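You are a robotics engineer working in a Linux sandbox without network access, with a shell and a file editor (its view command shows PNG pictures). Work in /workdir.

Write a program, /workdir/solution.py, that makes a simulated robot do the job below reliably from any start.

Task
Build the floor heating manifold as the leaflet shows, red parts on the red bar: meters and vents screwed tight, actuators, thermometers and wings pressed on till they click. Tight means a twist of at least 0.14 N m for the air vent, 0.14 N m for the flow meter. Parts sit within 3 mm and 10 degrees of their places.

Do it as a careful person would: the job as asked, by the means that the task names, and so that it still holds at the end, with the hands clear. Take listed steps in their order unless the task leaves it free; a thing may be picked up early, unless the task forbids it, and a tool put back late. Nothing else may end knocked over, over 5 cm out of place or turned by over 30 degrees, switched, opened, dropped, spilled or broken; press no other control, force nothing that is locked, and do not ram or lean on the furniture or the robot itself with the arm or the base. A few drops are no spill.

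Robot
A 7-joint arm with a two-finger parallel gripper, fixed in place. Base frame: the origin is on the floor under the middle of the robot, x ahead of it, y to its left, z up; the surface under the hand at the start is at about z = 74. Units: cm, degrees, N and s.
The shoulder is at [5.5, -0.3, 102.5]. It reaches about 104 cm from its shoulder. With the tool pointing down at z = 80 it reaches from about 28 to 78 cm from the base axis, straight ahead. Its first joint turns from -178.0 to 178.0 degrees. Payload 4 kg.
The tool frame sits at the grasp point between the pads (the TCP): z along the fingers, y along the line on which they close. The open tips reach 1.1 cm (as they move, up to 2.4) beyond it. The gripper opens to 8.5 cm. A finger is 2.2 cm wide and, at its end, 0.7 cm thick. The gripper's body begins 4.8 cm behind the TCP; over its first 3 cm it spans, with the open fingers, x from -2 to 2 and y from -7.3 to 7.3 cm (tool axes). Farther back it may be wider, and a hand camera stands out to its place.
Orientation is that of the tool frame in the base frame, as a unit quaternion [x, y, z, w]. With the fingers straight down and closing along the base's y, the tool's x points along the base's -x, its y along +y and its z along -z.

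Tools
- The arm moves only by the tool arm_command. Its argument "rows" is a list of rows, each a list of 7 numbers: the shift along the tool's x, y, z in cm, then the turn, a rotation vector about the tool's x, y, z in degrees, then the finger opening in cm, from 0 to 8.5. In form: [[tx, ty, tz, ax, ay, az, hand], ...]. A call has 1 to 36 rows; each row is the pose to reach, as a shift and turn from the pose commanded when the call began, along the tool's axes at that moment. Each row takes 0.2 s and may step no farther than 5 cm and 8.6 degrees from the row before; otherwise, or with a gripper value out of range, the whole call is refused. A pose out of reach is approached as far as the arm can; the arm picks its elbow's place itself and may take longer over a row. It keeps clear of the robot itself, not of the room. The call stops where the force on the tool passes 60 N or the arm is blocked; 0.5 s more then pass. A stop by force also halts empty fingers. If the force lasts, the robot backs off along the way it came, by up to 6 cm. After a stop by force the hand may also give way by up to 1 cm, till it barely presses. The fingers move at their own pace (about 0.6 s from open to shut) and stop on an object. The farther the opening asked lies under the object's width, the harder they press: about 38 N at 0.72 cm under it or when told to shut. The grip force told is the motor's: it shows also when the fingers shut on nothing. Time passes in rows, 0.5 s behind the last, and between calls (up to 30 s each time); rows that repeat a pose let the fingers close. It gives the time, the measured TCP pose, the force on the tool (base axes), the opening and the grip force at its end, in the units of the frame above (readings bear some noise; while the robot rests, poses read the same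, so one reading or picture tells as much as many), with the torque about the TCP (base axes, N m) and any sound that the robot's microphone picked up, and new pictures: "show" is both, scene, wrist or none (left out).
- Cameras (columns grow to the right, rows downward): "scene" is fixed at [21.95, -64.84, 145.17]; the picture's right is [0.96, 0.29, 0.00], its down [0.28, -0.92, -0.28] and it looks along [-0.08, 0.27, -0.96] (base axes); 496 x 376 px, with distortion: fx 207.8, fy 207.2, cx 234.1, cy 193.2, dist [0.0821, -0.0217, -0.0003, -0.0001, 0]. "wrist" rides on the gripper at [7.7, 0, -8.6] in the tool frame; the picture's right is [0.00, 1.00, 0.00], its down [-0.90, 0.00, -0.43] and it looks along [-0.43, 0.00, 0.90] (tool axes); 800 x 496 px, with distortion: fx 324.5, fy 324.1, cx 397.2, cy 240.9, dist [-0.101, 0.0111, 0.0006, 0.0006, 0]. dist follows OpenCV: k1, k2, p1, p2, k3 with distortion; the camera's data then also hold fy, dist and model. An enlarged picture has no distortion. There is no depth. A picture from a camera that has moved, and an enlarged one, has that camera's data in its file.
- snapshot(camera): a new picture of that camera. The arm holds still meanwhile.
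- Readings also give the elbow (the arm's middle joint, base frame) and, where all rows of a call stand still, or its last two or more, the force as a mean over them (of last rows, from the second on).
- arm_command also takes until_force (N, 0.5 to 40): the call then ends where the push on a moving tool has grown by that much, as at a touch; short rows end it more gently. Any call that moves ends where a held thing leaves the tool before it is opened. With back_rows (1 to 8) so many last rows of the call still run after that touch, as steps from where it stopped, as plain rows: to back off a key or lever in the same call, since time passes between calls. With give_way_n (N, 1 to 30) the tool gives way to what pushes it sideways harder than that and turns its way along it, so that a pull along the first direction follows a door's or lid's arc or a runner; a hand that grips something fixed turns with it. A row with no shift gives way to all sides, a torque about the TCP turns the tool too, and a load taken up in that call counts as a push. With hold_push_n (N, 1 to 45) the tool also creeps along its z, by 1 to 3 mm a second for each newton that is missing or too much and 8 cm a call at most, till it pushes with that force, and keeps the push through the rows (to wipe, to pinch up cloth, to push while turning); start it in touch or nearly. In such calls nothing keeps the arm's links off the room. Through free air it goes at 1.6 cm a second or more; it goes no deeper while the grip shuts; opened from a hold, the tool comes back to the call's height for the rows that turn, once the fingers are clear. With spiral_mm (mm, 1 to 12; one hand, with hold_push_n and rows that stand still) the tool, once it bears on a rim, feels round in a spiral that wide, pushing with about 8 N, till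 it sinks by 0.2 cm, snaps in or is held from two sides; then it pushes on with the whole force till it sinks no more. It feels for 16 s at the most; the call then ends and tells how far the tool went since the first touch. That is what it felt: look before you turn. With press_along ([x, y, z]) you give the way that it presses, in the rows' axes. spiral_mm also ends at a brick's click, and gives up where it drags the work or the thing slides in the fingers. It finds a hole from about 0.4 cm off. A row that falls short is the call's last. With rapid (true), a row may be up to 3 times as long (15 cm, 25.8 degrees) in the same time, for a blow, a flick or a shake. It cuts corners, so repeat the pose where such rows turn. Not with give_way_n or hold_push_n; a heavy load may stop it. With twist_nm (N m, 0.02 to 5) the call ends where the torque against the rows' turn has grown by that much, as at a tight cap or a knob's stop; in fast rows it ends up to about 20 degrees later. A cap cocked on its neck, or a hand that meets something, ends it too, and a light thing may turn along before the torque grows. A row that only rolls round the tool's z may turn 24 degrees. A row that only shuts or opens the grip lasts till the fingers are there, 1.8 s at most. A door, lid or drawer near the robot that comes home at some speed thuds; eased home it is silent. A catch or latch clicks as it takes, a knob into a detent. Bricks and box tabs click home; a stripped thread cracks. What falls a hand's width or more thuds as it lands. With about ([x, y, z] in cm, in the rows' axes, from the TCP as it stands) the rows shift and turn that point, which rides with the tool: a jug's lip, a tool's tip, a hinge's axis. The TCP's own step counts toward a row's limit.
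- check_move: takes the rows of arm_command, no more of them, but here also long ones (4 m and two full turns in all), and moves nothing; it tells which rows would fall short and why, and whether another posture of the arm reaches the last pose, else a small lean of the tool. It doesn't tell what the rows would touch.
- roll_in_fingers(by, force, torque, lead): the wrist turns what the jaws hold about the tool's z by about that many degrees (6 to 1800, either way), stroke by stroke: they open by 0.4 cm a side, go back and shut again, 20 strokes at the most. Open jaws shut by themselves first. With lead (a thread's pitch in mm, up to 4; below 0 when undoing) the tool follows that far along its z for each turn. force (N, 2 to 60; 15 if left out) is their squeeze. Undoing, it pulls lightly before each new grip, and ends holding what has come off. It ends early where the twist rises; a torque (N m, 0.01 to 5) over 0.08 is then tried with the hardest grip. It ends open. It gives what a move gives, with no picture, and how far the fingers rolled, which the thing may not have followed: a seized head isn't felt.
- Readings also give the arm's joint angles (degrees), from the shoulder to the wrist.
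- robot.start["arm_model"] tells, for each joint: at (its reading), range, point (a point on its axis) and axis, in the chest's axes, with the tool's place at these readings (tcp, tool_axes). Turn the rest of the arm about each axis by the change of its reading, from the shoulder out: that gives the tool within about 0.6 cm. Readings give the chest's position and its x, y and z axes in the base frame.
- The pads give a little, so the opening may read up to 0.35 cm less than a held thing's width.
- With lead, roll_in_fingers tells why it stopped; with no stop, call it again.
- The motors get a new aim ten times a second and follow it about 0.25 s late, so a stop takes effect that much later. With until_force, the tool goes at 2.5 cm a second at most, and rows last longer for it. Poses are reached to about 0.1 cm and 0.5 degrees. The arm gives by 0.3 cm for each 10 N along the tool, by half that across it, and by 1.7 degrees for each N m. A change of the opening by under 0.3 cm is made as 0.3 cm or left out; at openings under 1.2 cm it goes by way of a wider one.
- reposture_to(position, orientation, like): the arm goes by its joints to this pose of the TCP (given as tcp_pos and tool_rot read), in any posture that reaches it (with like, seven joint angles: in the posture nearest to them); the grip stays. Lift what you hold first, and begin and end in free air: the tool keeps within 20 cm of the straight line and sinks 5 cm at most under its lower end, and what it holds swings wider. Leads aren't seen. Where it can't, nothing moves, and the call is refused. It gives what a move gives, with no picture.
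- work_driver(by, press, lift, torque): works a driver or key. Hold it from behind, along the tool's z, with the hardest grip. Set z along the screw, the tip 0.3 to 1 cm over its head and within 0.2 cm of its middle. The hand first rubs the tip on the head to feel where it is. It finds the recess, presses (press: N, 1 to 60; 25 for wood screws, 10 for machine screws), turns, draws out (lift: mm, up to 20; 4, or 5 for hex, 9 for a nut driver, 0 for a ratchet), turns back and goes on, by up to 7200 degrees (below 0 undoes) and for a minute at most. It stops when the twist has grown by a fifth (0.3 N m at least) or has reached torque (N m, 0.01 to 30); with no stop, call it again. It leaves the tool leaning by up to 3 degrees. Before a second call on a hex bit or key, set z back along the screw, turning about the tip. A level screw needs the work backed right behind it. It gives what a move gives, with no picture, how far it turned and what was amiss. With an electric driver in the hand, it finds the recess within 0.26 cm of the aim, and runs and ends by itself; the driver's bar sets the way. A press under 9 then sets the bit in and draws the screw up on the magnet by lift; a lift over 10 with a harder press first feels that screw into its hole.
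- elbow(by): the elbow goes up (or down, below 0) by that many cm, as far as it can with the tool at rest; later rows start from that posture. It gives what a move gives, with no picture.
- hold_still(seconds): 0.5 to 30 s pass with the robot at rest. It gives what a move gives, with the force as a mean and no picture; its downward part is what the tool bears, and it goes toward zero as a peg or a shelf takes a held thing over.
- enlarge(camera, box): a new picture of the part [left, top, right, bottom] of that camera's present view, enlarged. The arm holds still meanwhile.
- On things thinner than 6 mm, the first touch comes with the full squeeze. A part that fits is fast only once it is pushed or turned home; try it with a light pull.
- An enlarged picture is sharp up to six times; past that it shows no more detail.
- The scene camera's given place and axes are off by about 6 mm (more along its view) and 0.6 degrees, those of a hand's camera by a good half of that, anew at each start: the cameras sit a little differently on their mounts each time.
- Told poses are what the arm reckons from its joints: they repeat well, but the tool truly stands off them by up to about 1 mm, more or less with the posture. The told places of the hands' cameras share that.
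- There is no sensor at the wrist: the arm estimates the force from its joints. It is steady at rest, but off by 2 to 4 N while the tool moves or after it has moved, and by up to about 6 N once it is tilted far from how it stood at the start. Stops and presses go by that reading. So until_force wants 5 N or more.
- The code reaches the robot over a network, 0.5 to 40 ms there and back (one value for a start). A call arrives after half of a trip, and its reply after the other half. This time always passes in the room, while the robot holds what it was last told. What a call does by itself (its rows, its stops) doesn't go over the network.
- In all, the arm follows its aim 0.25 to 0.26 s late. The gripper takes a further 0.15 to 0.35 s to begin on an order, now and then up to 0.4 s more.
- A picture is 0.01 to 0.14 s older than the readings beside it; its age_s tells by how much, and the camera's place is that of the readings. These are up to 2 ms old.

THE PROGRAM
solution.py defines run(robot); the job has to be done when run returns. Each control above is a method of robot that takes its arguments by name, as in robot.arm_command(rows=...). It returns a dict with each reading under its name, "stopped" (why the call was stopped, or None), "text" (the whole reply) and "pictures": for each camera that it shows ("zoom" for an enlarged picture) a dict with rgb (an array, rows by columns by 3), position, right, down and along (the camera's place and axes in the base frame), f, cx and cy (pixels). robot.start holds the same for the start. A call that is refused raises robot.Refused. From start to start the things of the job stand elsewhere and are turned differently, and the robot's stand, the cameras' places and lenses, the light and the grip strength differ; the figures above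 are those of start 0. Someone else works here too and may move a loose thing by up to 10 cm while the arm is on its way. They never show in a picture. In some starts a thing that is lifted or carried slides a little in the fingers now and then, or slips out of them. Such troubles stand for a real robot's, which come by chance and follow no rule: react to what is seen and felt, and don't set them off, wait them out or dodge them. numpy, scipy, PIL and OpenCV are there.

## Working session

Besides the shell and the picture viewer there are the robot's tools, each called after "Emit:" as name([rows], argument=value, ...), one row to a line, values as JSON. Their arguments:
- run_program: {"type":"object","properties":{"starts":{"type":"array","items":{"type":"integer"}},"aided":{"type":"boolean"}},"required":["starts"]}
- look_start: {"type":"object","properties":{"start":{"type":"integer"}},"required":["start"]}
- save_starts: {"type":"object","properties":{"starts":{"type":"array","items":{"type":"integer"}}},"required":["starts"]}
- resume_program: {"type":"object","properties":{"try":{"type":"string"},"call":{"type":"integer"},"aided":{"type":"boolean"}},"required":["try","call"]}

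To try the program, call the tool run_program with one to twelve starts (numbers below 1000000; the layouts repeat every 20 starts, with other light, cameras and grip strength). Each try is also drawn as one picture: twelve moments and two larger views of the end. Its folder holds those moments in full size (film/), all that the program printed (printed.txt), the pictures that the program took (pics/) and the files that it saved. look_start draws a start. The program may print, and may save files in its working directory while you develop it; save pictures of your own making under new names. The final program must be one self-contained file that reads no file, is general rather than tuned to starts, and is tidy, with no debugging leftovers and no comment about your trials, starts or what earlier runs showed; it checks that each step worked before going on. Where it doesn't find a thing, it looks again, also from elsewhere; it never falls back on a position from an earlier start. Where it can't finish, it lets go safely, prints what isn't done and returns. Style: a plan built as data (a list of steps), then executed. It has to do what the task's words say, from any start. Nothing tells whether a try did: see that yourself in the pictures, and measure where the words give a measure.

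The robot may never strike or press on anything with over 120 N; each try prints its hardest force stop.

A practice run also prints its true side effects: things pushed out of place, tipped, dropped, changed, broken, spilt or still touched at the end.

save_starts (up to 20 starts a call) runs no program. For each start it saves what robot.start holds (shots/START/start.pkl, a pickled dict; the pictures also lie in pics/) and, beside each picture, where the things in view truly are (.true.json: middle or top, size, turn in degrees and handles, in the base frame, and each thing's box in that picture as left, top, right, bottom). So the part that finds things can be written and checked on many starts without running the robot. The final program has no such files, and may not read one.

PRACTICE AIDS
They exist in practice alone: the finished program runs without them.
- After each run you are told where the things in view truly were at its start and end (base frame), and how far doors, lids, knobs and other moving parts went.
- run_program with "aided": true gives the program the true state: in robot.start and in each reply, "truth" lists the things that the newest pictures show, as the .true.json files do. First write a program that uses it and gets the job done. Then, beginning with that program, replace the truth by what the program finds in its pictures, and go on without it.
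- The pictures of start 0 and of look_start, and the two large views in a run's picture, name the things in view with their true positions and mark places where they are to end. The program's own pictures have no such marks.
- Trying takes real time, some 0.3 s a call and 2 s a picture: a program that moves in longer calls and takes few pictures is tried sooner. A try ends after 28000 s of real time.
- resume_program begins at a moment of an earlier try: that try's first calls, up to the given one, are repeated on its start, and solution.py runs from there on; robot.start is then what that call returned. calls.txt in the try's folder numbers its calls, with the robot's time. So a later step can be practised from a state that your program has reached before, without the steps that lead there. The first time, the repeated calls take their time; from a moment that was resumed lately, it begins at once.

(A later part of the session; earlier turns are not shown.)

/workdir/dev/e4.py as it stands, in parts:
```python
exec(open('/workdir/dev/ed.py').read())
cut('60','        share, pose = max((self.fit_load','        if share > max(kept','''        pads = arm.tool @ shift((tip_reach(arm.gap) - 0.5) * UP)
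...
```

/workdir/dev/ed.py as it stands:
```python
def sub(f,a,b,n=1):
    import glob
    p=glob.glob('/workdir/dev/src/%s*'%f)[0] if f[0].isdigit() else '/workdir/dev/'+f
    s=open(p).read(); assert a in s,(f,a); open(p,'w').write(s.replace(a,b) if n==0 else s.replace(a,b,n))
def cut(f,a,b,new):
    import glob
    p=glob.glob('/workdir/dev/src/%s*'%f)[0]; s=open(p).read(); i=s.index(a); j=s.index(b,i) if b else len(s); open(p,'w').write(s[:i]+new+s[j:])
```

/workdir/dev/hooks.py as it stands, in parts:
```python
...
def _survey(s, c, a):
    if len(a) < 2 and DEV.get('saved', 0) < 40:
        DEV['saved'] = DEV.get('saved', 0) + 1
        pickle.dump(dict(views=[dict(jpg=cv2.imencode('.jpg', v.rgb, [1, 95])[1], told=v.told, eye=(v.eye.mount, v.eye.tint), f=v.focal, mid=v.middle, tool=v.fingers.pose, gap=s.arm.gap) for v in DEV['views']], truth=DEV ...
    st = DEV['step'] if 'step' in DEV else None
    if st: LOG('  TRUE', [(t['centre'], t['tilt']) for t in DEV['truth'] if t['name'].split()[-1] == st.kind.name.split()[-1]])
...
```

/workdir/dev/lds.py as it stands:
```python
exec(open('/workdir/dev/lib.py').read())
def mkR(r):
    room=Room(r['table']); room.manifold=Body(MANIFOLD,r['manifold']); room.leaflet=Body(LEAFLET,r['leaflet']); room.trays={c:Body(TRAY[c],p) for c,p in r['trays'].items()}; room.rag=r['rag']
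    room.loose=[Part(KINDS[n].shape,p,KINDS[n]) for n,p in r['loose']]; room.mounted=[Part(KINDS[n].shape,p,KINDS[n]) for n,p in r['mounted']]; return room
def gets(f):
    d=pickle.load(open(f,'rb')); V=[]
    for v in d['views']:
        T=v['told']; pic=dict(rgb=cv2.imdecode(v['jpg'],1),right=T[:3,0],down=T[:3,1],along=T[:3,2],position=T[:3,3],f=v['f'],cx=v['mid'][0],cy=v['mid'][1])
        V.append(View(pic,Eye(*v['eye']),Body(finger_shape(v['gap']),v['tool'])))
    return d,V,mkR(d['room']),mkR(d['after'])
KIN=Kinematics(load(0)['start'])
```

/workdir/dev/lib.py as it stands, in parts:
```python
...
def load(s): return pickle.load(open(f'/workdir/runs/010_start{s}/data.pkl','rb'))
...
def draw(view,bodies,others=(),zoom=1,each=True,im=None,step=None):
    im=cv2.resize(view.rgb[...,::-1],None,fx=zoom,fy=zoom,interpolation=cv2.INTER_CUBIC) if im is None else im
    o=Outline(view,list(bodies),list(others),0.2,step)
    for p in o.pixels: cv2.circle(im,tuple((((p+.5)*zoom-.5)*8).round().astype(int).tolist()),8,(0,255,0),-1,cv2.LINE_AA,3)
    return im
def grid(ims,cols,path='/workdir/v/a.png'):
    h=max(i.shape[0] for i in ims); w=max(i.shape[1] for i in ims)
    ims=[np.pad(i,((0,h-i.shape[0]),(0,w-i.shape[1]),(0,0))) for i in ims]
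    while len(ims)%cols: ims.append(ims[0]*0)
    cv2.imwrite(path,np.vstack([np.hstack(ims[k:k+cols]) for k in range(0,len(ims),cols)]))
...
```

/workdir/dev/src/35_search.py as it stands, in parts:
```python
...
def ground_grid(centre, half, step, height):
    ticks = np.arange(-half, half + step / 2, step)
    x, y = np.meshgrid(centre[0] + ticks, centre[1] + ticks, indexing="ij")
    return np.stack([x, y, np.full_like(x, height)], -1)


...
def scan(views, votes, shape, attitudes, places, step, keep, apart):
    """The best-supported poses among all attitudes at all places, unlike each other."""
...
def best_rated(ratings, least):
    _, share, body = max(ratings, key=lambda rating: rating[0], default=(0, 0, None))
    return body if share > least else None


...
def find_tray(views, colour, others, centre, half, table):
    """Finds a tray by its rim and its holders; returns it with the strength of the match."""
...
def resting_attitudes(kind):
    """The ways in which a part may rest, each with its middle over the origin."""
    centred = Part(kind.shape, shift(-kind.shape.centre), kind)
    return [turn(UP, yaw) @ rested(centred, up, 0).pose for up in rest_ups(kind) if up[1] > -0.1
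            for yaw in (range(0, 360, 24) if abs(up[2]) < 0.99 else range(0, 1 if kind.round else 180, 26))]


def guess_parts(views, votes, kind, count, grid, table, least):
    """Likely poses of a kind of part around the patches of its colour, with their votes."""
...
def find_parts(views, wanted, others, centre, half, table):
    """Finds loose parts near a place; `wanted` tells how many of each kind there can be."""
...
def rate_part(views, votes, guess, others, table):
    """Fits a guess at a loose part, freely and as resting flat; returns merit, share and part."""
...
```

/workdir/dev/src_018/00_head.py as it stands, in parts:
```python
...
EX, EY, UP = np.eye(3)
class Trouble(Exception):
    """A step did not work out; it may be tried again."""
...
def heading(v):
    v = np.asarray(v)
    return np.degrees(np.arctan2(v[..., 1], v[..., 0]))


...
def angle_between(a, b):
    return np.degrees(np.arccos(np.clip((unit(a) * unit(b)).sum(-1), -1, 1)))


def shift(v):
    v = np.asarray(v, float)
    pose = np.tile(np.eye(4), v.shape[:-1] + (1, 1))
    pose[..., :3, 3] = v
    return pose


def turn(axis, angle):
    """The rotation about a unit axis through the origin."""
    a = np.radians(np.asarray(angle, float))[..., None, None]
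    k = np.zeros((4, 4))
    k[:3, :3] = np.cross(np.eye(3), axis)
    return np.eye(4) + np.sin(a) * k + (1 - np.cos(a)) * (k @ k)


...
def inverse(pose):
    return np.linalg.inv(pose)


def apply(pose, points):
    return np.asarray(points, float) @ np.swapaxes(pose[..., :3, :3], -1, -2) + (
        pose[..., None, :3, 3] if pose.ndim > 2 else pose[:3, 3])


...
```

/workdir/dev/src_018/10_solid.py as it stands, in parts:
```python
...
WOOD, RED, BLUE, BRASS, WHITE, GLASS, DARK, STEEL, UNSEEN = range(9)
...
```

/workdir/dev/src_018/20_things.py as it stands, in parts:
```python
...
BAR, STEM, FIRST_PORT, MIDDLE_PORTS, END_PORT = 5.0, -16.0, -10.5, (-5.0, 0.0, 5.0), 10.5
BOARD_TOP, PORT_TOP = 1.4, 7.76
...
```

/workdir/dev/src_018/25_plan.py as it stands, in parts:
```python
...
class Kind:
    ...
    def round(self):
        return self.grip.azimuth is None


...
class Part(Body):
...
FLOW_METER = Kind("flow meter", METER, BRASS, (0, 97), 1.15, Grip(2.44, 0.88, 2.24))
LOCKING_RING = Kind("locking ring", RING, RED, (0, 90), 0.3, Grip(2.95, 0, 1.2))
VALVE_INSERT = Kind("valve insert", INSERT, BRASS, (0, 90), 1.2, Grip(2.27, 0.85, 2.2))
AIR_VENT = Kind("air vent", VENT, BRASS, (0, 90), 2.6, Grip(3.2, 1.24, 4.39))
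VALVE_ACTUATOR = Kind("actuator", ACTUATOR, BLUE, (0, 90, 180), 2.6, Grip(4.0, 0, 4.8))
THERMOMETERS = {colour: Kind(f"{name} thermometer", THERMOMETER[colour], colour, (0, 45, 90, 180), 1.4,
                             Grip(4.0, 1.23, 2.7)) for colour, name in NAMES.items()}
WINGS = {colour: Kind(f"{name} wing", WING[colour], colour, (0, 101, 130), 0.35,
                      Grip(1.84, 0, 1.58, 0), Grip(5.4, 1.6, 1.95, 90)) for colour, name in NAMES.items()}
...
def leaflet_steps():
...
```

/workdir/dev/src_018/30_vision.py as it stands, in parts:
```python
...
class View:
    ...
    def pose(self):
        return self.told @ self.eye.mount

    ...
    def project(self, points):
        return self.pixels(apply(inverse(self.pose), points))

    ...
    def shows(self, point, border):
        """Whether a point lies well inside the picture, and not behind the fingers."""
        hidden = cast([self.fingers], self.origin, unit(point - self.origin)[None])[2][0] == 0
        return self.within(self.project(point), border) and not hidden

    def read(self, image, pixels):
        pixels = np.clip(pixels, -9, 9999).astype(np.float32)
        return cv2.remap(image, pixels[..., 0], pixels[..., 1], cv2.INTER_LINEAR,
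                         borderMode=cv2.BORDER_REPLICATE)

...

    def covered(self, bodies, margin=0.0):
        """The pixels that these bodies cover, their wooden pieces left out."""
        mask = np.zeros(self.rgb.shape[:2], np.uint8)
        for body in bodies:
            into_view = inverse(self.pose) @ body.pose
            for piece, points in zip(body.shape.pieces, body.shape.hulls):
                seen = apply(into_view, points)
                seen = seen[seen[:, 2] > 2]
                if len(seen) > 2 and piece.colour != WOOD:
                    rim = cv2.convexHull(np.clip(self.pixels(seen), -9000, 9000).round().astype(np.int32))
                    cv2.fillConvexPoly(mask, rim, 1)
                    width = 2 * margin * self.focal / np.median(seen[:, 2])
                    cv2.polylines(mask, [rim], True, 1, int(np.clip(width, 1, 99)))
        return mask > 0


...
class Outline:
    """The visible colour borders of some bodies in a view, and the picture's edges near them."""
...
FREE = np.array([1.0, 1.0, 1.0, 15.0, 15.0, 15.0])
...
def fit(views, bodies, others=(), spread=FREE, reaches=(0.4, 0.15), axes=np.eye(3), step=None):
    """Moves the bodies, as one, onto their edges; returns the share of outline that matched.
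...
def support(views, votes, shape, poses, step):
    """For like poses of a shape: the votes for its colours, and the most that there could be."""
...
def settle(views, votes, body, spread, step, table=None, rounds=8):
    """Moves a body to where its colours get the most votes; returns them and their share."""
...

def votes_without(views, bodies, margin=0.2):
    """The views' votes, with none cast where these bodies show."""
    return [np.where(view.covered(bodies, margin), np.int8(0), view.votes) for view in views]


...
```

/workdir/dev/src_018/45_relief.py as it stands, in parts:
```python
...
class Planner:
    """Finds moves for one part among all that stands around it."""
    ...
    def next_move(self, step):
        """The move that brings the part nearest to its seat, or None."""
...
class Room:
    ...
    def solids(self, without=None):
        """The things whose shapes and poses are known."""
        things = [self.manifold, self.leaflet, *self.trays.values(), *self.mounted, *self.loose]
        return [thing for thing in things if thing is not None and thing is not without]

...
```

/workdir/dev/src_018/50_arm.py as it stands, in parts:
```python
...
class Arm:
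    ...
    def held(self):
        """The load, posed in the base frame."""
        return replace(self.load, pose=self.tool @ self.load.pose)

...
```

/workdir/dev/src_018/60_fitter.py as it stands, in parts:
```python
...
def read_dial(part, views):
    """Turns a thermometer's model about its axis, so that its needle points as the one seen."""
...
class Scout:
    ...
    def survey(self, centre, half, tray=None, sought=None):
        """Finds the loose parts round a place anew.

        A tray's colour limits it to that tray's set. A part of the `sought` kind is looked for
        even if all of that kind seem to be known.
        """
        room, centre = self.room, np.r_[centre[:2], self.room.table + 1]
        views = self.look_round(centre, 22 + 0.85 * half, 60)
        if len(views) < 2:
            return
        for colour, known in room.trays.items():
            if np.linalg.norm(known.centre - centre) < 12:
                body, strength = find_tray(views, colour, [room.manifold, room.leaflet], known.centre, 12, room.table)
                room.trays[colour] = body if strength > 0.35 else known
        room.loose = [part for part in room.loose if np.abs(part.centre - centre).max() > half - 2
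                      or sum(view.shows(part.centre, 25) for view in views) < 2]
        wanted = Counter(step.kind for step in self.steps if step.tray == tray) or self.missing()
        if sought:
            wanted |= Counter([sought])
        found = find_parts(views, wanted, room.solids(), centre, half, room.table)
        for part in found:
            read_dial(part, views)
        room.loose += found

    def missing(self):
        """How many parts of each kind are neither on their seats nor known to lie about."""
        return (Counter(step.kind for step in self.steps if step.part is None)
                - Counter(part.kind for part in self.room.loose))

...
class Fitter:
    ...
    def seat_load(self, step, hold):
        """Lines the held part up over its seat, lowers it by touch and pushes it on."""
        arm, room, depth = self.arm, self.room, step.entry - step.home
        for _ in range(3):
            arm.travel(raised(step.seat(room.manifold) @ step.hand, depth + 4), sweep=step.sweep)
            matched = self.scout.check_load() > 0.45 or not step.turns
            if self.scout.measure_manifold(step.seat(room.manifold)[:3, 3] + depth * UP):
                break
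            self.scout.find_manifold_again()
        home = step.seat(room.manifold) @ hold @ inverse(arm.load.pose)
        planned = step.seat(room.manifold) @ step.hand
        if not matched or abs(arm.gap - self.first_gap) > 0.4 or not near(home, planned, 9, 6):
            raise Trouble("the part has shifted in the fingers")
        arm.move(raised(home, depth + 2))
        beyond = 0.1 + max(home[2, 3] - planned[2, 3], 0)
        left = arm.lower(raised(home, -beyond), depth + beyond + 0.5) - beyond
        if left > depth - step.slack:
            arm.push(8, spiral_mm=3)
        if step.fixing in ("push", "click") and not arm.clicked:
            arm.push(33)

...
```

```bash
cd /workdir; cat > /tmp/e.py <<'E'
exec(open('/workdir/dev/ed.py').read())
sub('30','''    def covered(self, bodies, margin=0.0):
        """The pixels that these bodies cover, their wooden pieces left out."""''','''    def covered(self, bodies, margin=0.0, grounds=(WOOD,)):
        """The pixels that these bodies cover, leaving out pieces of the ground's colours."""''')
sub('30','piece.colour != WOOD:','piece.colour not in grounds:')
sub('30','''def votes_without(views, bodies, margin=0.2):''','''def votes_without(views, bodies, margin=0.2, grounds=(WOOD,)):''')
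sub('30','view.covered(bodies, margin), np.int8(0)','view.covered(bodies, margin, grounds), np.int8(0)')
E
python /tmp/e.py; cat > dev/t41.py <<'E'
exec(open('/workdir/dev/lds.py').read())
d,V,R,A=gets('runs/018_start26/d0399_survey.pkl')
others=A.solids(); kind=VALVE_INSERT
for grounds in [(WOOD,),(WOOD,STEEL,UNSEEN)]:
    votes=votes_without(V,others,0.05,grounds)
    floor=R.table+6.8
    g=ground_grid(d['centre'],8,0.8,floor+0.4)
    t=time.time()
    G=sorted(guess_parts(V,votes,kind,1,g,floor,40),key=lambda g:-g[0])
    for s,p in G[:5]:
        m,sh,q=rate_part(V,votes,p,others,floor)
        print(round(s),p.centre,round(p.tilt),'->',round(m),round(sh,2),q.centre,round(q.tilt))
    print(time.time()-t)
    if G: q=max((rate_part(V,votes,p,others,floor) for s,p in G[:3]),key=lambda r:r[0])[2]
ims=[]
for v in V:
    im=draw(v,[q],others,zoom=2); c=(v.project(np.array([36.7,43,82.8]))*2).astype(int); ims.append(im[max(c[1]-200,0):c[1]+200,max(c[0]-200,0):c[0]+200])
grid(ims,3)
E
python dev/t41.py
```

```text
365 [37.09 43.29 82.37] 73 -> 261 0.61 [37.   43.31 82.15] 111
332 [36.86 43.19 82.41] 60 -> 223 0.55 [36.87 43.34 82.35] 0
312 [36.91 43.3  81.9 ] 163 -> 200 0.64 [36.77 43.16 81.93] 141
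309 [37.   43.23 82.3 ] 33 -> 226 0.54 [36.87 43.34 82.36] 0
285 [37.04 43.48 81.96] 110 -> 238 0.58 [36.97 43.26 82.44] 141
0.7182257175445557
297 [37.06 43.36 82.04] 133 -> 252 0.59 [36.63 43.28 82.42] 174
289 [37.   43.3  82.18] 125 -> 286 0.61 [36.8  43.06 82.52] 148
253 [36.86 43.22 82.2 ] 55 -> 305 0.57 [36.98 43.2  82.42] 37
248 [36.87 43.35 82.44] 30 -> 251 0.5 [36.98 43.23 82.36] 32
205 [36.91 43.1  82.58] 82 -> 261 0.67 [36.91 43.08 82.52] 90
0.5946204662322998
```

View /workdir/v/a.png

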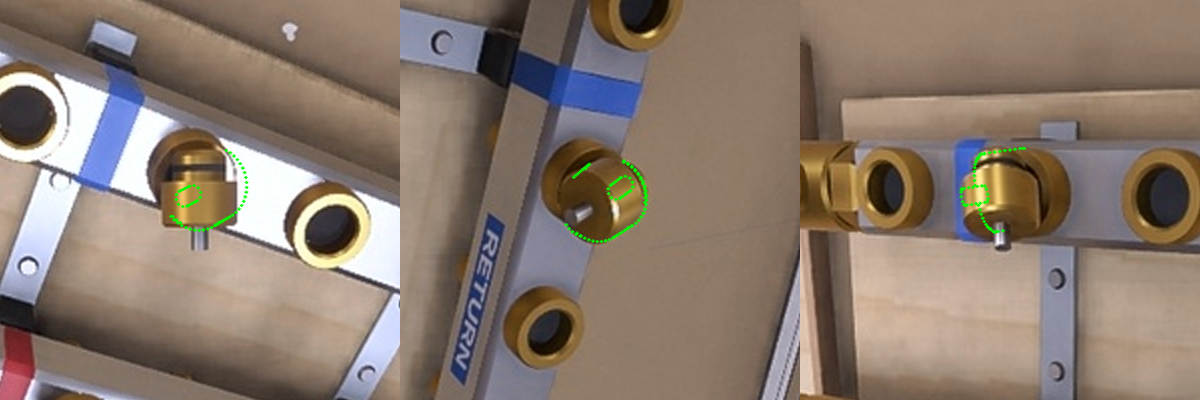

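```bash
cd /workdir; cat > dev/t41.py <<'E'
exec(open('/workdir/dev/lds.py').read())
d,V,R,A=gets('runs/018_start26/d0399_survey.pkl')
others=A.solids(); kind=VALVE_INSERT
for grounds in [(WOOD,),(WOOD,STEEL,UNSEEN)]:
    votes=votes_without(V,others,0.05,grounds)
    floor=R.table+6.8
    g=ground_grid(d['centre'],8,0.8,floor+0.4)
    t=time.time()
    G=sorted(guess_parts(V,votes,kind,1,g,floor,40),key=lambda g:-g[0])
    c=G[0][1].centre; out=[]
    for tilt,yaw in product((30,60,90),range(0,360,30)):
        p=Part(kind.shape,shift(c)@turn(UP,yaw)@turn(EY,tilt)@shift(-kind.shape.centre),kind)
        settle(V,votes,p,[.2,.2,.2,0,0,0],0.2,rounds=4)
        sh=fit(V,[p],others,FREE,(0.4,0.25,0.12))
        got,most=support(V,votes,p.shape,p.pose,0.15)
        out.append((sh,got[0],most[0],p))
    out.sort(key=lambda o:-o[0])
    for sh,got,most,p in out[:6]: print(round(sh,2),round(got),round(most),p.centre,round(p.tilt),round(heading(p.pose[:3,2])))
    print(time.time()-t); q=out[0][3]
ims=[]
for v in V:
    im=draw(v,[q],others,zoom=2); c=(v.project(np.array([36.7,43,82.8]))*2).astype(int); ims.append(im[max(c[1]-200,0):c[1]+200,max(c[0]-200,0):c[0]+200])
grid(ims,3)
E
python dev/t41.py
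```

```text
0.9 333 622 [36.69 43.02 82.77] 69 -117
0.75 185 441 [36.9  43.11 82.54] 84 -4
0.69 230 540 [36.83 43.34 82.43] 94 26
0.66 255 401 [37.03 43.35 82.24] 65 31
0.64 223 401 [36.84 43.24 82.36] 27 45
0.63 241 332 [36.97 43.13 82.24] 94 -24
2.9863436222076416
0.91 308 861 [36.69 43.02 82.77] 69 -116
0.76 185 696 [36.9  43.11 82.54] 84 -4
0.7 218 816 [36.7  43.02 82.6 ] 81 -114
0.68 253 592 [36.82 43.34 82.4 ] 96 27
0.68 271 594 [37.03 43.35 82.23] 65 31
0.64 273 625 [37.05 43.43 82.13] 98 56
2.939624786376953
```

```bash
cd /workdir; cp dev/src_018/30_vision.py dev/src/30_vision.py; cat > /tmp/e.py <<'E'
exec(open('/workdir/dev/ed.py').read())
open('/workdir/dev/src/35_search.py','w').write(open('/workdir/dev/src/35_search.py').read().rstrip('\n')+'\n') if 0 else None
s=open('/workdir/dev/src/35_search.py').read().rstrip('\n')+'''


def find_perched(views, kind, others, manifold):
    """Finds a part that has come to lie, in any attitude, on top of the bars; or None."""
    votes, ratings = votes_without(views, others, 0.05), []
    places = apply(manifold.pose, [(x, y + aside, PORT_TOP - 0.3) for x in np.arange(-18, 14, 0.8)
                                   for y in (-BAR, BAR) for aside in (-0.8, 0, 0.8)])
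    for spot in scan(views, votes, kind.shape, resting_attitudes(kind), places, 0.45, 1, 2):
        for tilt, yaw in [(0, 0), *product(range(20, 130, 25), range(0, 360, 24))]:
            attitude = turn(UP, yaw) @ turn(EY, tilt) @ shift(-kind.shape.centre)
            part = Part(kind.shape, shift(spot.centre) @ attitude, kind)
            settle(views, votes, part, [0.3, 0.3, 0.3, 0, 0, 0], 0.2, rounds=4)
            share = fit(views, [part], others, FREE, (0.4, 0.25, 0.12))
            got = support(views, votes, part.shape, part.pose, 0.15)[0][0]
            whole = support(views, [view.votes for view in views], part.shape, part.pose, 0.15)[1][0]
            ratings.append((share, share, part, got / max(whole, 1)))
    return sorted(ratings, key=lambda r: -r[0])[:3]


'''
open('/workdir/dev/src/35_search.py','w').write(s)
E
python /tmp/e.py; cat > dev/t42.py <<'E'
exec(open('/workdir/dev/lds.py').read())
F=[]
for f in sorted(glob.glob('runs/01[78]_start*/d*_survey.pkl')):
    d=pickle.load(open(f,'rb'))
    if np.linalg.norm((apply(d['room']['manifold'],[-2.5,0,0])-d['centre'])[:2])<22 and d['half']<21: F.append(f)
print(len(F))
rng=np.random.default_rng(int(sys.argv[1])); K=[FLOW_METER,VALVE_INSERT,AIR_VENT,LOCKING_RING,VALVE_ACTUATOR,THERMOMETERS[RED],WINGS[BLUE],VALVE_INSERT]
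for f in F[int(sys.argv[1])::2][:22]:
    d,V,R,A=gets(f)
    for kind in ([VALVE_INSERT] if 'start26/d0399' in f else [])+list(rng.choice(K,2,replace=False)):
        t=time.time(); r=find_perched(V,kind,A.solids(),A.manifold)
        if r: print(f[5:-11],kind.name,'%.0fs'%(time.time()-t),[(round(a[0],2),round(a[3],2)) for a in r],apply(inverse(A.manifold.pose),r[0][2].centre).round(1),round(r[0][2].tilt),flush=True)
E
python dev/t42.py 0 > /tmp/a0 2>&1 & python dev/t42.py 1 > /tmp/a1 2>&1; wait; cat /tmp/a0 /tmp/a1 | sed 's/np.float64//g'
```

```text
80
017_start1/d0767 red thermometer 8s [(0.71, (0.0)), (0.71, (-0.0)), (0.62, (0.0))] [ 4.6 -4.6  5.6] 99
017_start1/d0767 valve insert 5s [(1.0, (0.0)), (1.0, (0.0)), (1.0, (0.0))] [5.6 4.6 8.5] 45
017_start1/d0802 air vent 2s [(1.0, (0.0)), (1.0, (0.0)), (1.0, (0.0))] [-5.3 -4.3  9. ] 70
017_start1/d0802 valve insert 6s [(1.0, (0.0)), (1.0, (0.0)), (1.0, (0.0))] [ 4.8 -5.1  8.2] 2
017_start1/d0814 valve insert 4s [(1.0, (0.0)), (1.0, (0.0)), (1.0, (0.0))] [-5.8  5.1  8. ] 19
017_start1/d0814 flow meter 5s [(1.0, (0.0)), (1.0, (0.0)), (1.0, (0.0))] [-5.8  5.1  8.2] 1
017_start1/d0830 red thermometer 4s [(0.67, (0.02)), (0.53, (-0.03)), (0.52, (0.05))] [-9.3 -6.   8.8] 64
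017_start1/d0830 valve insert 1s [(1.0, (-0.03)), (1.0, (0.02)), (1.0, (0.0))] [-18.   -6.1   8.7] 20
017_start12/d0743 locking ring 6s [(0.86, (0.0)), (0.78, (0.0)), (0.75, (0.0))] [-5.3 -5.   9. ] 91
017_start12/d0778 red thermometer 5s [(0.71, (-0.0)), (0.64, (-0.0)), (0.61, (-0.01))] [-4.3 -4.8  7.7] 109
017_start12/d0778 valve insert 4s [(0.91, (0.0)), (0.83, (0.0)), (0.82, (0.0))] [-6.1  5.2  8.7] 24
017_start12/d0790 valve insert 6s [(0.76, (0.04)), (0.74, (0.03)), (0.73, (0.03))] [4.8 5.1 8.4] 6
017_start12/d0790 locking ring 6s [(0.92, (0.0)), (0.85, (0.01)), (0.85, (-0.0))] [ 4.8 -5.4  9.8] 92
017_start12/d0818 valve insert 5s [(0.94, (0.0)), (0.87, (0.0)), (0.82, (0.0))] [-2.   4.9  7.3] 117
017_start12/d0818 red thermometer 6s [(0.72, (-0.0)), (0.65, (-0.0)), (0.62, (-0.02))] [-5.2  5.   8.1] 2
017_start3/d0204 valve insert 7s [(0.65, (0.0)), (0.63, (0.0)), (0.63, (0.0))] [-5.5 -5.6  8.2] 128
017_start3/d0319 flow meter 7s [(0.55, (-0.0)), (0.54, (-0.01)), (0.49, (-0.01))] [8.8 4.6 5.8] 35
017_start3/d0366 flow meter 7s [(0.52, (-0.0)), (0.5, (0.0)), (0.48, (-0.0))] [ 7.1 -5.2  5.6] 129
017_start3/d0447 valve insert 6s [(0.72, (0.0)), (0.7, (0.0)), (0.67, (-0.0))] [-10.5   4.9   7.8] 48
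017_start3/d0447 flow meter 3s [(0.92, (0.0)), (0.82, (0.0)), (0.8, (0.0))] [-8.6 -4.6  8.7] 24
017_start3/d0471 valve insert 6s [(1.0, (0.0)), (1.0, (0.0)), (1.0, (0.0))] [-4.9 -4.9  7.3] 15
017_start3/d0524 valve insert 6s [(1.0, (0.0)), (1.0, (0.0)), (0.97, (0.0))] [-4.9 -5.1  7.7] 19
018_start21/d0383 valve insert 6s [(0.92, (0.0)), (0.83, (0.0)), (0.81, (0.0))] [-4.9  5.   8.4] 6
018_start21/d0383 red thermometer 3s [(0.82, (0.0)), (0.75, (-0.0)), (0.71, (-0.03))] [-10.6  -5.1   8.8] 103
018_start21/d0401 valve insert 6s [(1.0, (0.0)), (0.97, (0.0)), (0.95, (-0.0))] [-5.1  5.1  7.8] 19
018_start21/d0435 red thermometer 2s [(1.0, (0.0)), (0.9, (0.0)), (0.76, (0.0))] [-6.5  4.9  8. ] 94
018_start21/d0435 valve insert 3s [(1.0, (0.0)), (1.0, (0.0)), (0.97, (0.0))] [-5.   5.1  9. ] 23
018_start21/d0447 valve insert 6s [(1.0, (0.0)), (0.85, (-0.0)), (0.83, (-0.0))] [-12.    4.8   5.6] 20
018_start21/d0447 air vent 3s [(1.0, (-0.01)), (0.9, (0.0)), (0.9, (0.0))] [ 0.7 -4.8  9.3] 41
80
017_start1/d0796 locking ring 4s [(1.0, (-0.0)), (1.0, (-0.01)), (1.0, (-0.0))] [ 5.1 -6.4  8.9] 15
017_start1/d0796 actuator 7s [(0.5, (-0.03)), (0.5, (-0.02)), (0.47, (-0.02))] [-8.3  4.7  9.3] 94
017_start1/d0808 flow meter 4s [(1.0, (0.0)), (1.0, (0.0)), (1.0, (0.0))] [10.8  4.9  8.1] 0
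017_start1/d0808 blue wing 7s [(0.54, (0.0)), (0.52, (0.0)), (0.5, (-0.0))] [-14.2   4.8   6.1] 98
017_start1/d0820 valve insert 5s [(1.0, (0.0)), (1.0, (0.0)), (1.0, (0.0))] [ 0.1 -5.1  8.5] 1
017_start1/d0820 red thermometer 5s [(0.7, (-0.0)), (0.67, (0.0)), (0.61, (-0.02))] [10.3 -3.6  8.5] 75
017_start1/d0857 blue wing 7s [(0.71, (0.0)), (0.71, (-0.01)), (0.69, (0.0))] [11.6  4.9  7.9] 98
017_start1/d0857 air vent 6s [(0.85, (0.0)), (0.78, (0.0)), (0.76, (0.0))] [-4.9  4.5  9.2] 18
017_start12/d0759 valve insert 4s [(0.95, (0.0)), (0.94, (0.0)), (0.94, (0.0))] [-5.4  5.   7.9] 65
017_start12/d0784 air vent 4s [(0.68, (0.0)), (0.68, (0.0)), (0.65, (0.0))] [-19.4  -7.1  11. ] 45
017_start12/d0784 red thermometer 7s [(0.56, (-0.0)), (0.54, (-0.01)), (0.51, (-0.04))] [-5.  -4.9  8.8] 88
017_start12/d0796 flow meter 3s [(1.0, (0.0)), (1.0, (0.0)), (0.75, (0.13))] [12.8  4.5  8.3] 45
017_start12/d0796 valve insert 2s [(1.0, (0.0)), (1.0, (0.0)), (1.0, (0.0))] [12.   4.7  8.2] 20
017_start12/d0830 red thermometer 7s [(0.65, (-0.0)), (0.61, (-0.01)), (0.53, (-0.01))] [-5.9 -4.4  6.5] 87
017_start19/d0314 flow meter 7s [(0.63, (-0.0)), (0.57, (0.0)), (0.53, (-0.01))] [9.3 4.7 5.3] 48
017_start3/d0307 flow meter 7s [(0.83, (0.0)), (0.53, (0.0)), (0.47, (-0.0))] [-8.9 -4.7  5.8] 41
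017_start3/d0354 flow meter 7s [(0.89, (0.0)), (0.81, (0.0)), (0.77, (0.0))] [-5.7 -4.8  6.9] 18
017_start3/d0400 valve insert 7s [(0.41, (0.05)), (0.4, (0.05)), (0.39, (0.05))] [1.8 4.1 7.5] 114
017_start3/d0441 valve insert 4s [(0.58, (0.0)), (0.57, (0.0)), (0.55, (0.0))] [-6.8 -5.3  9.4] 104
017_start3/d0441 flow meter 5s [(0.61, (0.0)), (0.57, (0.0)), (0.53, (0.0))] [-7.2 -5.   8.6] 95
017_start3/d0459 flow meter 6s [(0.43, (0.11)), (0.39, (0.05)), (0.34, (0.12))] [ 8.8 -3.7 10.7] 88
017_start3/d0512 flow meter 6s [(0.78, (0.0)), (0.58, (0.0)), (0.55, (0.0))] [-8.5 -4.7  6.2] 54
017_start3/d0559 valve insert 6s [(0.42, (0.04)), (0.39, (0.06)), (0.39, (0.04))] [1.9 4.1 7.6] 115
018_start21/d0356 red thermometer 3s [(1.0, (0.0)), (0.91, (0.0)), (0.88, (0.0))] [-15.3   5.7   9.5] 95
018_start21/d0356 air vent 2s [(1.0, (-0.01)), (1.0, (0.0)), (1.0, (0.0))] [-18.3  -3.3   9.1] 46
018_start21/d0389 air vent 5s [(0.54, (0.0)), (0.53, (0.0)), (0.52, (0.0))] [12.5  5.5  9.8] 15
018_start21/d0429 valve insert 6s [(0.81, (0.01)), (0.77, (0.01)), (0.74, (0.01))] [0.2 4.7 7.2] 130
018_start21/d0429 air vent 5s [(0.64, (-0.0)), (0.62, (-0.04)), (0.57, (-0.03))] [ 4.3 -5.4  5.8] 65
018_start21/d0441 actuator 8s [(0.44, (-0.08)), (0.44, (-0.07)), (0.43, (-0.07))] [-13.1   4.7   7.9] 20
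018_start21/d0441 air vent 2s [(0.71, (0.0)), (0.69, (0.0)), (0.62, (0.0))] [-2.4 -4.   9.2] 73
018_start21/d0453 flow meter 4s [(0.4, (0.75)), (0.38, (0.33)), (0.37, (0.36))] [-20.3  -2.6   9.7] 122
018_start21/d0453 locking ring 4s [(1.0, (0.03)), (1.0, (0.05)), (1.0, (0.03))] [ 5.2 -4.1  9.1] 96
```

```bash
cd /workdir; cat > /tmp/e.py <<'E'
exec(open('/workdir/dev/ed.py').read())
cut('35','def find_perched',None,'''def find_perched(views, kind, others, manifold):
    """Finds a part that has come to lie, in any attitude, on top of the bars; or None."""
    votes, ratings = votes_without(views, others, 0.05), []
    places = apply(manifold.pose, [(x, y + aside, PORT_TOP - 0.3) for x in np.arange(-18, 14, 0.8)
                                   for y in (-BAR, BAR) for aside in (-0.8, 0, 0.8)])

    def coloured(body):
        whole = support(views, [view.votes for view in views], body.shape, body.pose, 0.15)[1][0]
        return support(views, votes, body.shape, body.pose, 0.15)[0][0] > 0.12 * whole > 0

    spots = scan(views, votes, kind.shape, resting_attitudes(kind), places, 0.45, 3, 2)
    for spot in list(filter(coloured, spots))[:1]:
        for tilt, yaw in [(0, 0), *product(range(20, 130, 25), range(0, 360, 24))]:
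            attitude = turn(UP, yaw) @ turn(EY, tilt) @ shift(-kind.shape.centre)
            part = Part(kind.shape, shift(spot.centre) @ attitude, kind)
            settle(views, votes, part, [0.3, 0.3, 0.3, 0, 0, 0], 0.2, rounds=4)
            share = fit(views, [part], others, FREE, (0.4, 0.25, 0.12)) * coloured(part)
            ratings.append((share, share, part))
    return best_rated(ratings, 0.75)


''')
sub('60','''        found = find_parts(views, wanted, room.solids(), centre, half, room.table)
        for part in found:
            read_dial(part, views)
        room.loose += found
''','''        known = len(room.loose)
        room.loose += find_parts(views, wanted, room.solids(), centre, half, room.table)
        for kind in () if tray else self.missing():
            room.loose += filter(None, [find_perched(views, kind, room.solids(), room.manifold)])
        for part in room.loose[known:]:
            read_dial(part, views)
''')
sub('60','''        for colour, known in room.trays.items():
            if np.linalg.norm(known.centre - centre) < 12:
                body, strength = find_tray(views, colour, [room.manifold, room.leaflet], known.centre, 12, room.table)
                room.trays[colour] = body if strength > 0.35 else known
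''','''        others = [room.manifold, room.leaflet]
        for colour, before in room.trays.items():
            if np.linalg.norm(before.centre - centre) < 12:
                body, strength = find_tray(views, colour, others, before.centre, 12, room.table)
                room.trays[colour] = body if strength > 0.35 else before
''')
sub('60','''        if left > depth - step.slack:
''','''        if left > depth + 0.8:
            room.last_seen.append(arm.held.centre)
            raise Trouble("the part met something above its seat")
        if left > depth - step.slack:
''')
E
python /tmp/e.py; cat > dev/t42.py <<'E'
exec(open('/workdir/dev/lds.py').read())
if sys.argv[1]=='0':
    d,V,R,A=gets('runs/018_start26/d0399_survey.pkl'); p=find_perched(V,VALVE_INSERT,A.solids(),A.manifold); print(p and (p.centre,p.tilt))
    A.loose.append(p); st=leaflet_steps()[6]; t=time.time(); m=Planner(KIN,A,p).next_move(st); print(m and (m.cost,m.grasp.width,m.goal[:3,3],angle_between(m.goal[:3,2],UP)),time.time()-t)
F=sorted(glob.glob('runs/01[78]_start*/d*_survey.pkl'))
K=[FLOW_METER,VALVE_INSERT,AIR_VENT,LOCKING_RING,VALVE_ACTUATOR,THERMOMETERS[RED],WINGS[BLUE]]; n=0;T=0
for f in F[int(sys.argv[1])::2]:
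    d=pickle.load(open(f,'rb'))
    if d['half']>21 or np.linalg.norm((apply(d['room']['manifold'],[-2.5,0,0])-d['centre'])[:2])>30: continue
    d,V,R,A=gets(f)
    for kind in K:
        t=time.time(); r=find_perched(V,kind,A.solids(),A.manifold); n+=1; T+=time.time()-t
        if r: print(f[5:-11],kind.name,'%.0fs'%(time.time()-t),apply(inverse(A.manifold.pose),r.centre).round(1),round(r.tilt),flush=True)
print(n,T)
E
timeout 560 python dev/t42.py 0 > /tmp/a0 2>&1 & timeout 560 python dev/t42.py 1 > /tmp/a1 2>&1; wait; cat /tmp/a0 /tmp/a1 | sed 's/np.float64//g'
```

```text
None
Traceback (most recent call last):
  File "/workdir/dev/t42.py", line 4, in <module>
    A.loose.append(p); st=leaflet_steps()[6]; t=time.time(); m=Planner(KIN,A,p).next_move(st); print(m and (m.cost,m.grasp.width,m.goal[:3,3],angle_between(m.goal[:3,2],UP)),time.time()-t)
                                                               ~~~~~~~~~~~~~~~~~~~~~~~~~~^^^^
  File "/workdir/dev/src/45_relief.py", line 310, in next_move
    if self.part.tilt < 8 and (move := self.mount(step)):
       ^^^^^^^^^^^^^^
AttributeError: 'NoneType' object has no attribute 'tilt'
017_start3/d0441 flow meter 3s [7.1 5.4 9.4] 47
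018_start21/d0447 flow meter 4s [ 1.5 -4.   9.2] 67
018_start32/d0613 air vent 2s [11.   4.2  8.2] 100
018_start38/d0977 air vent 1s [8.3 4.1 9.5] 100
406 84.76096630096436
```

```bash
cd /workdir; cat > dev/t43.py <<'E'
exec(open('/workdir/dev/lds.py').read())
def fp(views, kind, others, manifold):
    votes, ratings = votes_without(views, others, 0.05), []
    places = apply(manifold.pose, [(x, y + aside, PORT_TOP - 0.3) for x in np.arange(-18, 14, 0.8) for y in (-BAR, BAR) for aside in (-0.8, 0, 0.8)])
    def coloured(body):
        whole = support(views, [view.votes for view in views], body.shape, body.pose, 0.15)[1][0]
        return support(views, votes, body.shape, body.pose, 0.15)[0][0] / max(whole,1)
    spots = scan(views, votes, kind.shape, resting_attitudes(kind), places, 0.45, 3, 2)
    print([(s.centre,round(coloured(s),2)) for s in spots])
    for spot in [s for s in spots if coloured(s)>0.1][:1]:
        for tilt, yaw in [(0, 0), *product(range(20, 130, 25), range(0, 360, 24))]:
            attitude = turn(UP, yaw) @ turn(EY, tilt) @ shift(-kind.shape.centre)
            part = Part(kind.shape, shift(spot.centre) @ attitude, kind)
            settle(views, votes, part, [0.3, 0.3, 0.3, 0, 0, 0], 0.2, rounds=4)
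            share = fit(views, [part], others, FREE, (0.6, 0.4, 0.25, 0.12))
            n=[sum(len(Outline(v,[part],o,0.1).points) for v in views) for o in (others,[])]
            ratings.append((round(share,2), round(coloured(part),2), round(n[0]/max(n[1],1),2),part.centre,round(part.tilt)))
    for r in sorted([r for r in ratings if r[1]>0.1],key=lambda r:-r[0])[:4]: print('  ',*r)
for f,k in [('018_start26/d0399',VALVE_INSERT),('018_start26/d0405',VALVE_INSERT),('017_start3/d0441',FLOW_METER),('018_start21/d0447',FLOW_METER),('018_start32/d0613',AIR_VENT),('018_start38/d0977',AIR_VENT)]:
    d,V,R,A=gets('runs/%s_survey.pkl'%f); print(f); fp(V,k,A.solids(),A.manifold)
E
python dev/t43.py | sed 's/np.float64//g'
```

```text
018_start26/d0399
[(array([36.69, 43.39, 82.58]), (0.07)), (array([36.69, 43.39, 82.58]), (0.03)), (array([36.69, 43.39, 82.58]), (0.04))]
018_start26/d0405
[(array([44.34, 34.11, 82.59]), (-0.13)), (array([44.92, 34.66, 82.59]), (-0.01)), (array([44.92, 34.66, 82.59]), (-0.07))]
017_start3/d0441
[(array([53.29, 10.94, 82.58]), (0.06)), (array([53.29, 12.54, 82.58]), (0.06)), (array([62.44, -1.89, 82.58]), (0.26))]
   1.0 0.68 0.69 [62.16 -1.77 83.19] 39
   0.89 0.93 0.75 [62.32 -1.83 82.85] 68
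   0.86 1.0 1.0 [62.1  -3.46 83.5 ] 69
   0.85 0.63 0.69 [61.84 -1.88 82.69] 47
018_start21/d0447
[(array([47.8 , -0.51, 82.49]), (-0.06)), (array([54.24, -9.51, 82.49]), (0.03)), (array([55.84, -9.65, 82.49]), (0.13))]
   0.88 0.18 0.32 [55.78 -9.11 82.42] 46
   0.81 0.55 0.76 [56.36 -9.53 83.11] 69
   0.74 0.18 0.58 [55.9  -7.98 83.57] 96
   0.68 0.14 0.44 [55.71 -9.59 82.16] 47
018_start32/d0613
[(array([45.78, -3.08, 83.06]), (0.06)), (array([43.4 , -2.72, 83.06]), (0.18)), (array([50.52, -3.79, 83.06]), (-0.04))]
   0.8 0.14 0.88 [44.14 -2.03 82.2 ] 103
   0.62 0.37 0.95 [43.49 -2.77 83.24] 82
   0.6 0.28 0.95 [43.89 -2.69 83.06] 99
   0.56 0.41 0.82 [43.29 -2.72 83.38] 92
018_start38/d0977
[(array([ 44.84, -24.92,  83.07]), (0.82)), (array([ 37.3 , -32.08,  83.07]), (0.02)), (array([ 38.38, -44.84,  83.07]), (-0.01))]
   0.56 0.53 1.0 [ 45.65 -24.76  82.81] 97
   0.55 0.52 0.89 [ 45.81 -24.67  82.75] 120
   0.5 0.63 1.0 [ 45.17 -24.9   83.29] 93
   0.48 0.13 0.96 [ 43.95 -25.66  83.07] 94
```

```bash
cd /workdir; cat > /tmp/e.py <<'E'
exec(open('/workdir/dev/ed.py').read())
cut('35','def find_perched',None,'''def find_perched(views, kind, others, manifold):
    """Finds a part that has come to lie, in any attitude, on top of the bars; or None."""
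    votes, ratings = votes_without(views, others, 0.05), []
    places = apply(manifold.pose, [(x, y + aside, PORT_TOP - 0.3) for x in np.arange(-18, 14, 0.8)
                                   for y in (-BAR, BAR) for aside in (-0.8, 0, 0.8)])
    places = places[[sum(view.shows(place, 40) for view in views) > 1 for place in places]]

    def coloured(body):
        whole = support(views, [view.votes for view in views], body.shape, body.pose, 0.15)[1][0]
        return support(views, votes, body.shape, body.pose, 0.15)[0][0] > 0.15 * whole > 0

    spots = scan(views, votes, kind.shape, resting_attitudes(kind), places, 0.45, 4, 2)
    spots.sort(key=lambda spot: -settle(views, votes, spot, [0.45, 0.45, 0.35, 9, 9, 10], 0.3)[0])
    for spot in filter(coloured, spots[:1]):
        for tilt, yaw in [(0, 0), *product(range(20, 130, 25), range(0, 360, 24))]:
            attitude = turn(UP, yaw) @ turn(EY, tilt) @ shift(-kind.shape.centre)
            part = Part(kind.shape, shift(spot.centre) @ attitude, kind)
            settle(views, votes, part, [0.2, 0.2, 0.2, 0, 0, 0], 0.2, rounds=4)
            share = fit(views, [part], others, FREE, (0.6, 0.4, 0.25, 0.12)) * coloured(part)
            ratings.append((share, share, part))
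    return best_rated(ratings, 0.78)


''')
E
python /tmp/e.py; timeout 560 python dev/t42.py 0 > /tmp/a0 2>&1 & timeout 560 python dev/t42.py 1 > /tmp/a1 2>&1; wait; cat /tmp/a0 /tmp/a1 | sed 's/np.float64//g'
```

```text
None
Traceback (most recent call last):
  File "/workdir/dev/t42.py", line 4, in <module>
    A.loose.append(p); st=leaflet_steps()[6]; t=time.time(); m=Planner(KIN,A,p).next_move(st); print(m and (m.cost,m.grasp.width,m.goal[:3,3],angle_between(m.goal[:3,2],UP)),time.time()-t)
                                                               ~~~~~~~~~~~~~~~~~~~~~~~~~~^^^^
  File "/workdir/dev/src/45_relief.py", line 310, in next_move
    if self.part.tilt < 8 and (move := self.mount(step)):
       ^^^^^^^^^^^^^^
AttributeError: 'NoneType' object has no attribute 'tilt'
406 161.9529709815979
```

```bash
cd /workdir; cat > dev/t43.py <<'E'
exec(open('/workdir/dev/lds.py').read())
d,views,R,A=gets('runs/018_start26/d0399_survey.pkl'); kind=VALVE_INSERT; others=A.solids(); manifold=A.manifold
votes=votes_without(views,others,0.05)
places = apply(manifold.pose, [(x, y + aside, PORT_TOP - 0.3) for x in np.arange(-18, 14, 0.8) for y in (-BAR, BAR) for aside in (-0.8, 0, 0.8)])
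print(len(places)); places = places[[sum(view.shows(place, 40) for view in views) > 1 for place in places]]; print(len(places))
def coloured(body):
    whole = support(views, [view.votes for view in views], body.shape, body.pose, 0.15)[1][0]
    return support(views, votes, body.shape, body.pose, 0.15)[0][0] / max(whole,1)
spots = scan(views, votes, kind.shape, resting_attitudes(kind), places, 0.45, 4, 2)
spots.sort(key=lambda spot: -settle(views, votes, spot, [0.45, 0.45, 0.35, 9, 9, 10], 0.3)[0])
print([(s.centre,round(coloured(s),2)) for s in spots])
spot=spots[0]
for reaches,st in [((0.6,0.4,0.25,0.12),0.2),((0.4,0.25,0.12),0.2),((0.4,0.4,0.25,0.12),0),((0.5,0.3,0.15),-1)]:
    out=[];t=time.time()
    for tilt, yaw in [(0, 0), *product(range(20, 130, 25), range(0, 360, 24))]:
        attitude = turn(UP, yaw) @ turn(EY, tilt) @ shift(-kind.shape.centre)
        part = Part(kind.shape, shift(spot.centre) @ attitude, kind)
        if st>0: settle(views, votes, part, [st,st,st, 0, 0, 0], 0.2, rounds=4)
        if st<0: settle(views, [v.votes for v in views], part, [.3,.3,.3, 0, 0, 0], 0.2, rounds=4)
        share = fit(views, [part], others, FREE, reaches)
        out.append((round(share,2), round(coloured(part),2), part.centre,round(part.tilt),round(heading(part.pose[:3,2]))))
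    print(reaches,st,time.time()-t)
    for r in sorted(out,key=lambda r:-r[0])[:4]: print('  ',*r)
E
python dev/t43.py | sed 's/np.float64//g'
```

```text
240
210
[(array([36.99, 43.44, 82.04]), (0.07)), (array([37.08, 43.31, 82.1 ]), (0.06)), (array([37.36, 43.15, 81.78]), (0.05)), (array([37.  , 43.28, 82.16]), (0.05))]
(0.6, 0.4, 0.25, 0.12) 0.2 8.44994044303894
   0.91 0.08 [36.69 43.02 82.77] 69 -116
   0.9 0.09 [36.69 43.01 82.77] 68 -117
   0.9 0.08 [36.69 43.02 82.77] 69 -116
   0.9 0.08 [36.69 43.02 82.77] 69 -117
(0.4, 0.25, 0.12) 0.2 6.471674680709839
   0.9 0.08 [36.69 43.01 82.78] 69 -117
   0.82 0.07 [36.69 43.03 82.79] 66 -119
   0.74 0.05 [36.9  43.12 82.53] 85 -3
   0.7 0.07 [36.93 43.15 82.56] 79 1
(0.4, 0.4, 0.25, 0.12) 0 6.972461938858032
   0.76 0.05 [36.9  43.12 82.53] 85 -3
   0.69 0.07 [37.08 43.33 82.24] 106 59
   0.66 0.06 [37.03 43.35 82.23] 65 31
   0.66 0.07 [36.98 43.36 82.12] 132 89
(0.5, 0.3, 0.15) -1 5.327498912811279
   0.92 0.08 [36.69 43.02 82.77] 69 -116
   0.8 0.08 [36.68 43.04 82.81] 61 -122
   0.72 0.05 [36.9  43.1  82.53] 84 -10
   0.72 0.05 [36.89 43.12 82.53] 85 -3
```

```bash
cd /workdir; cat > /tmp/e.py <<'E'
exec(open('/workdir/dev/ed.py').read())
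sub('35','''        return support(views, votes, body.shape, body.pose, 0.15)[0][0] > 0.15 * whole > 0
''','''        got, most = support(views, votes, body.shape, body.pose, 0.15)
        return got[0] > max(0.04 * whole, 0.3 * most[0])
''')
sub('35','return best_rated(ratings, 0.78)','return best_rated(ratings, 0.8)')
E
python /tmp/e.py; timeout 560 python dev/t42.py 0 > /tmp/a0 2>&1 & timeout 560 python dev/t42.py 1 > /tmp/a1 2>&1; wait; cat /tmp/a0 /tmp/a1 | sed 's/np.float64//g'
```

```text
(array([36.69, 43.02, 82.77]), (68.72429967478412))
((28.059562151096927), 2.27, array([14.7 , 59.5 , 74.58]), (0.0)) 0.7399687767028809
343 314.65204095840454
018_start26/d0399 valve insert 9s [-4.9  4.7  8.8] 69
406 334.67722821235657
```

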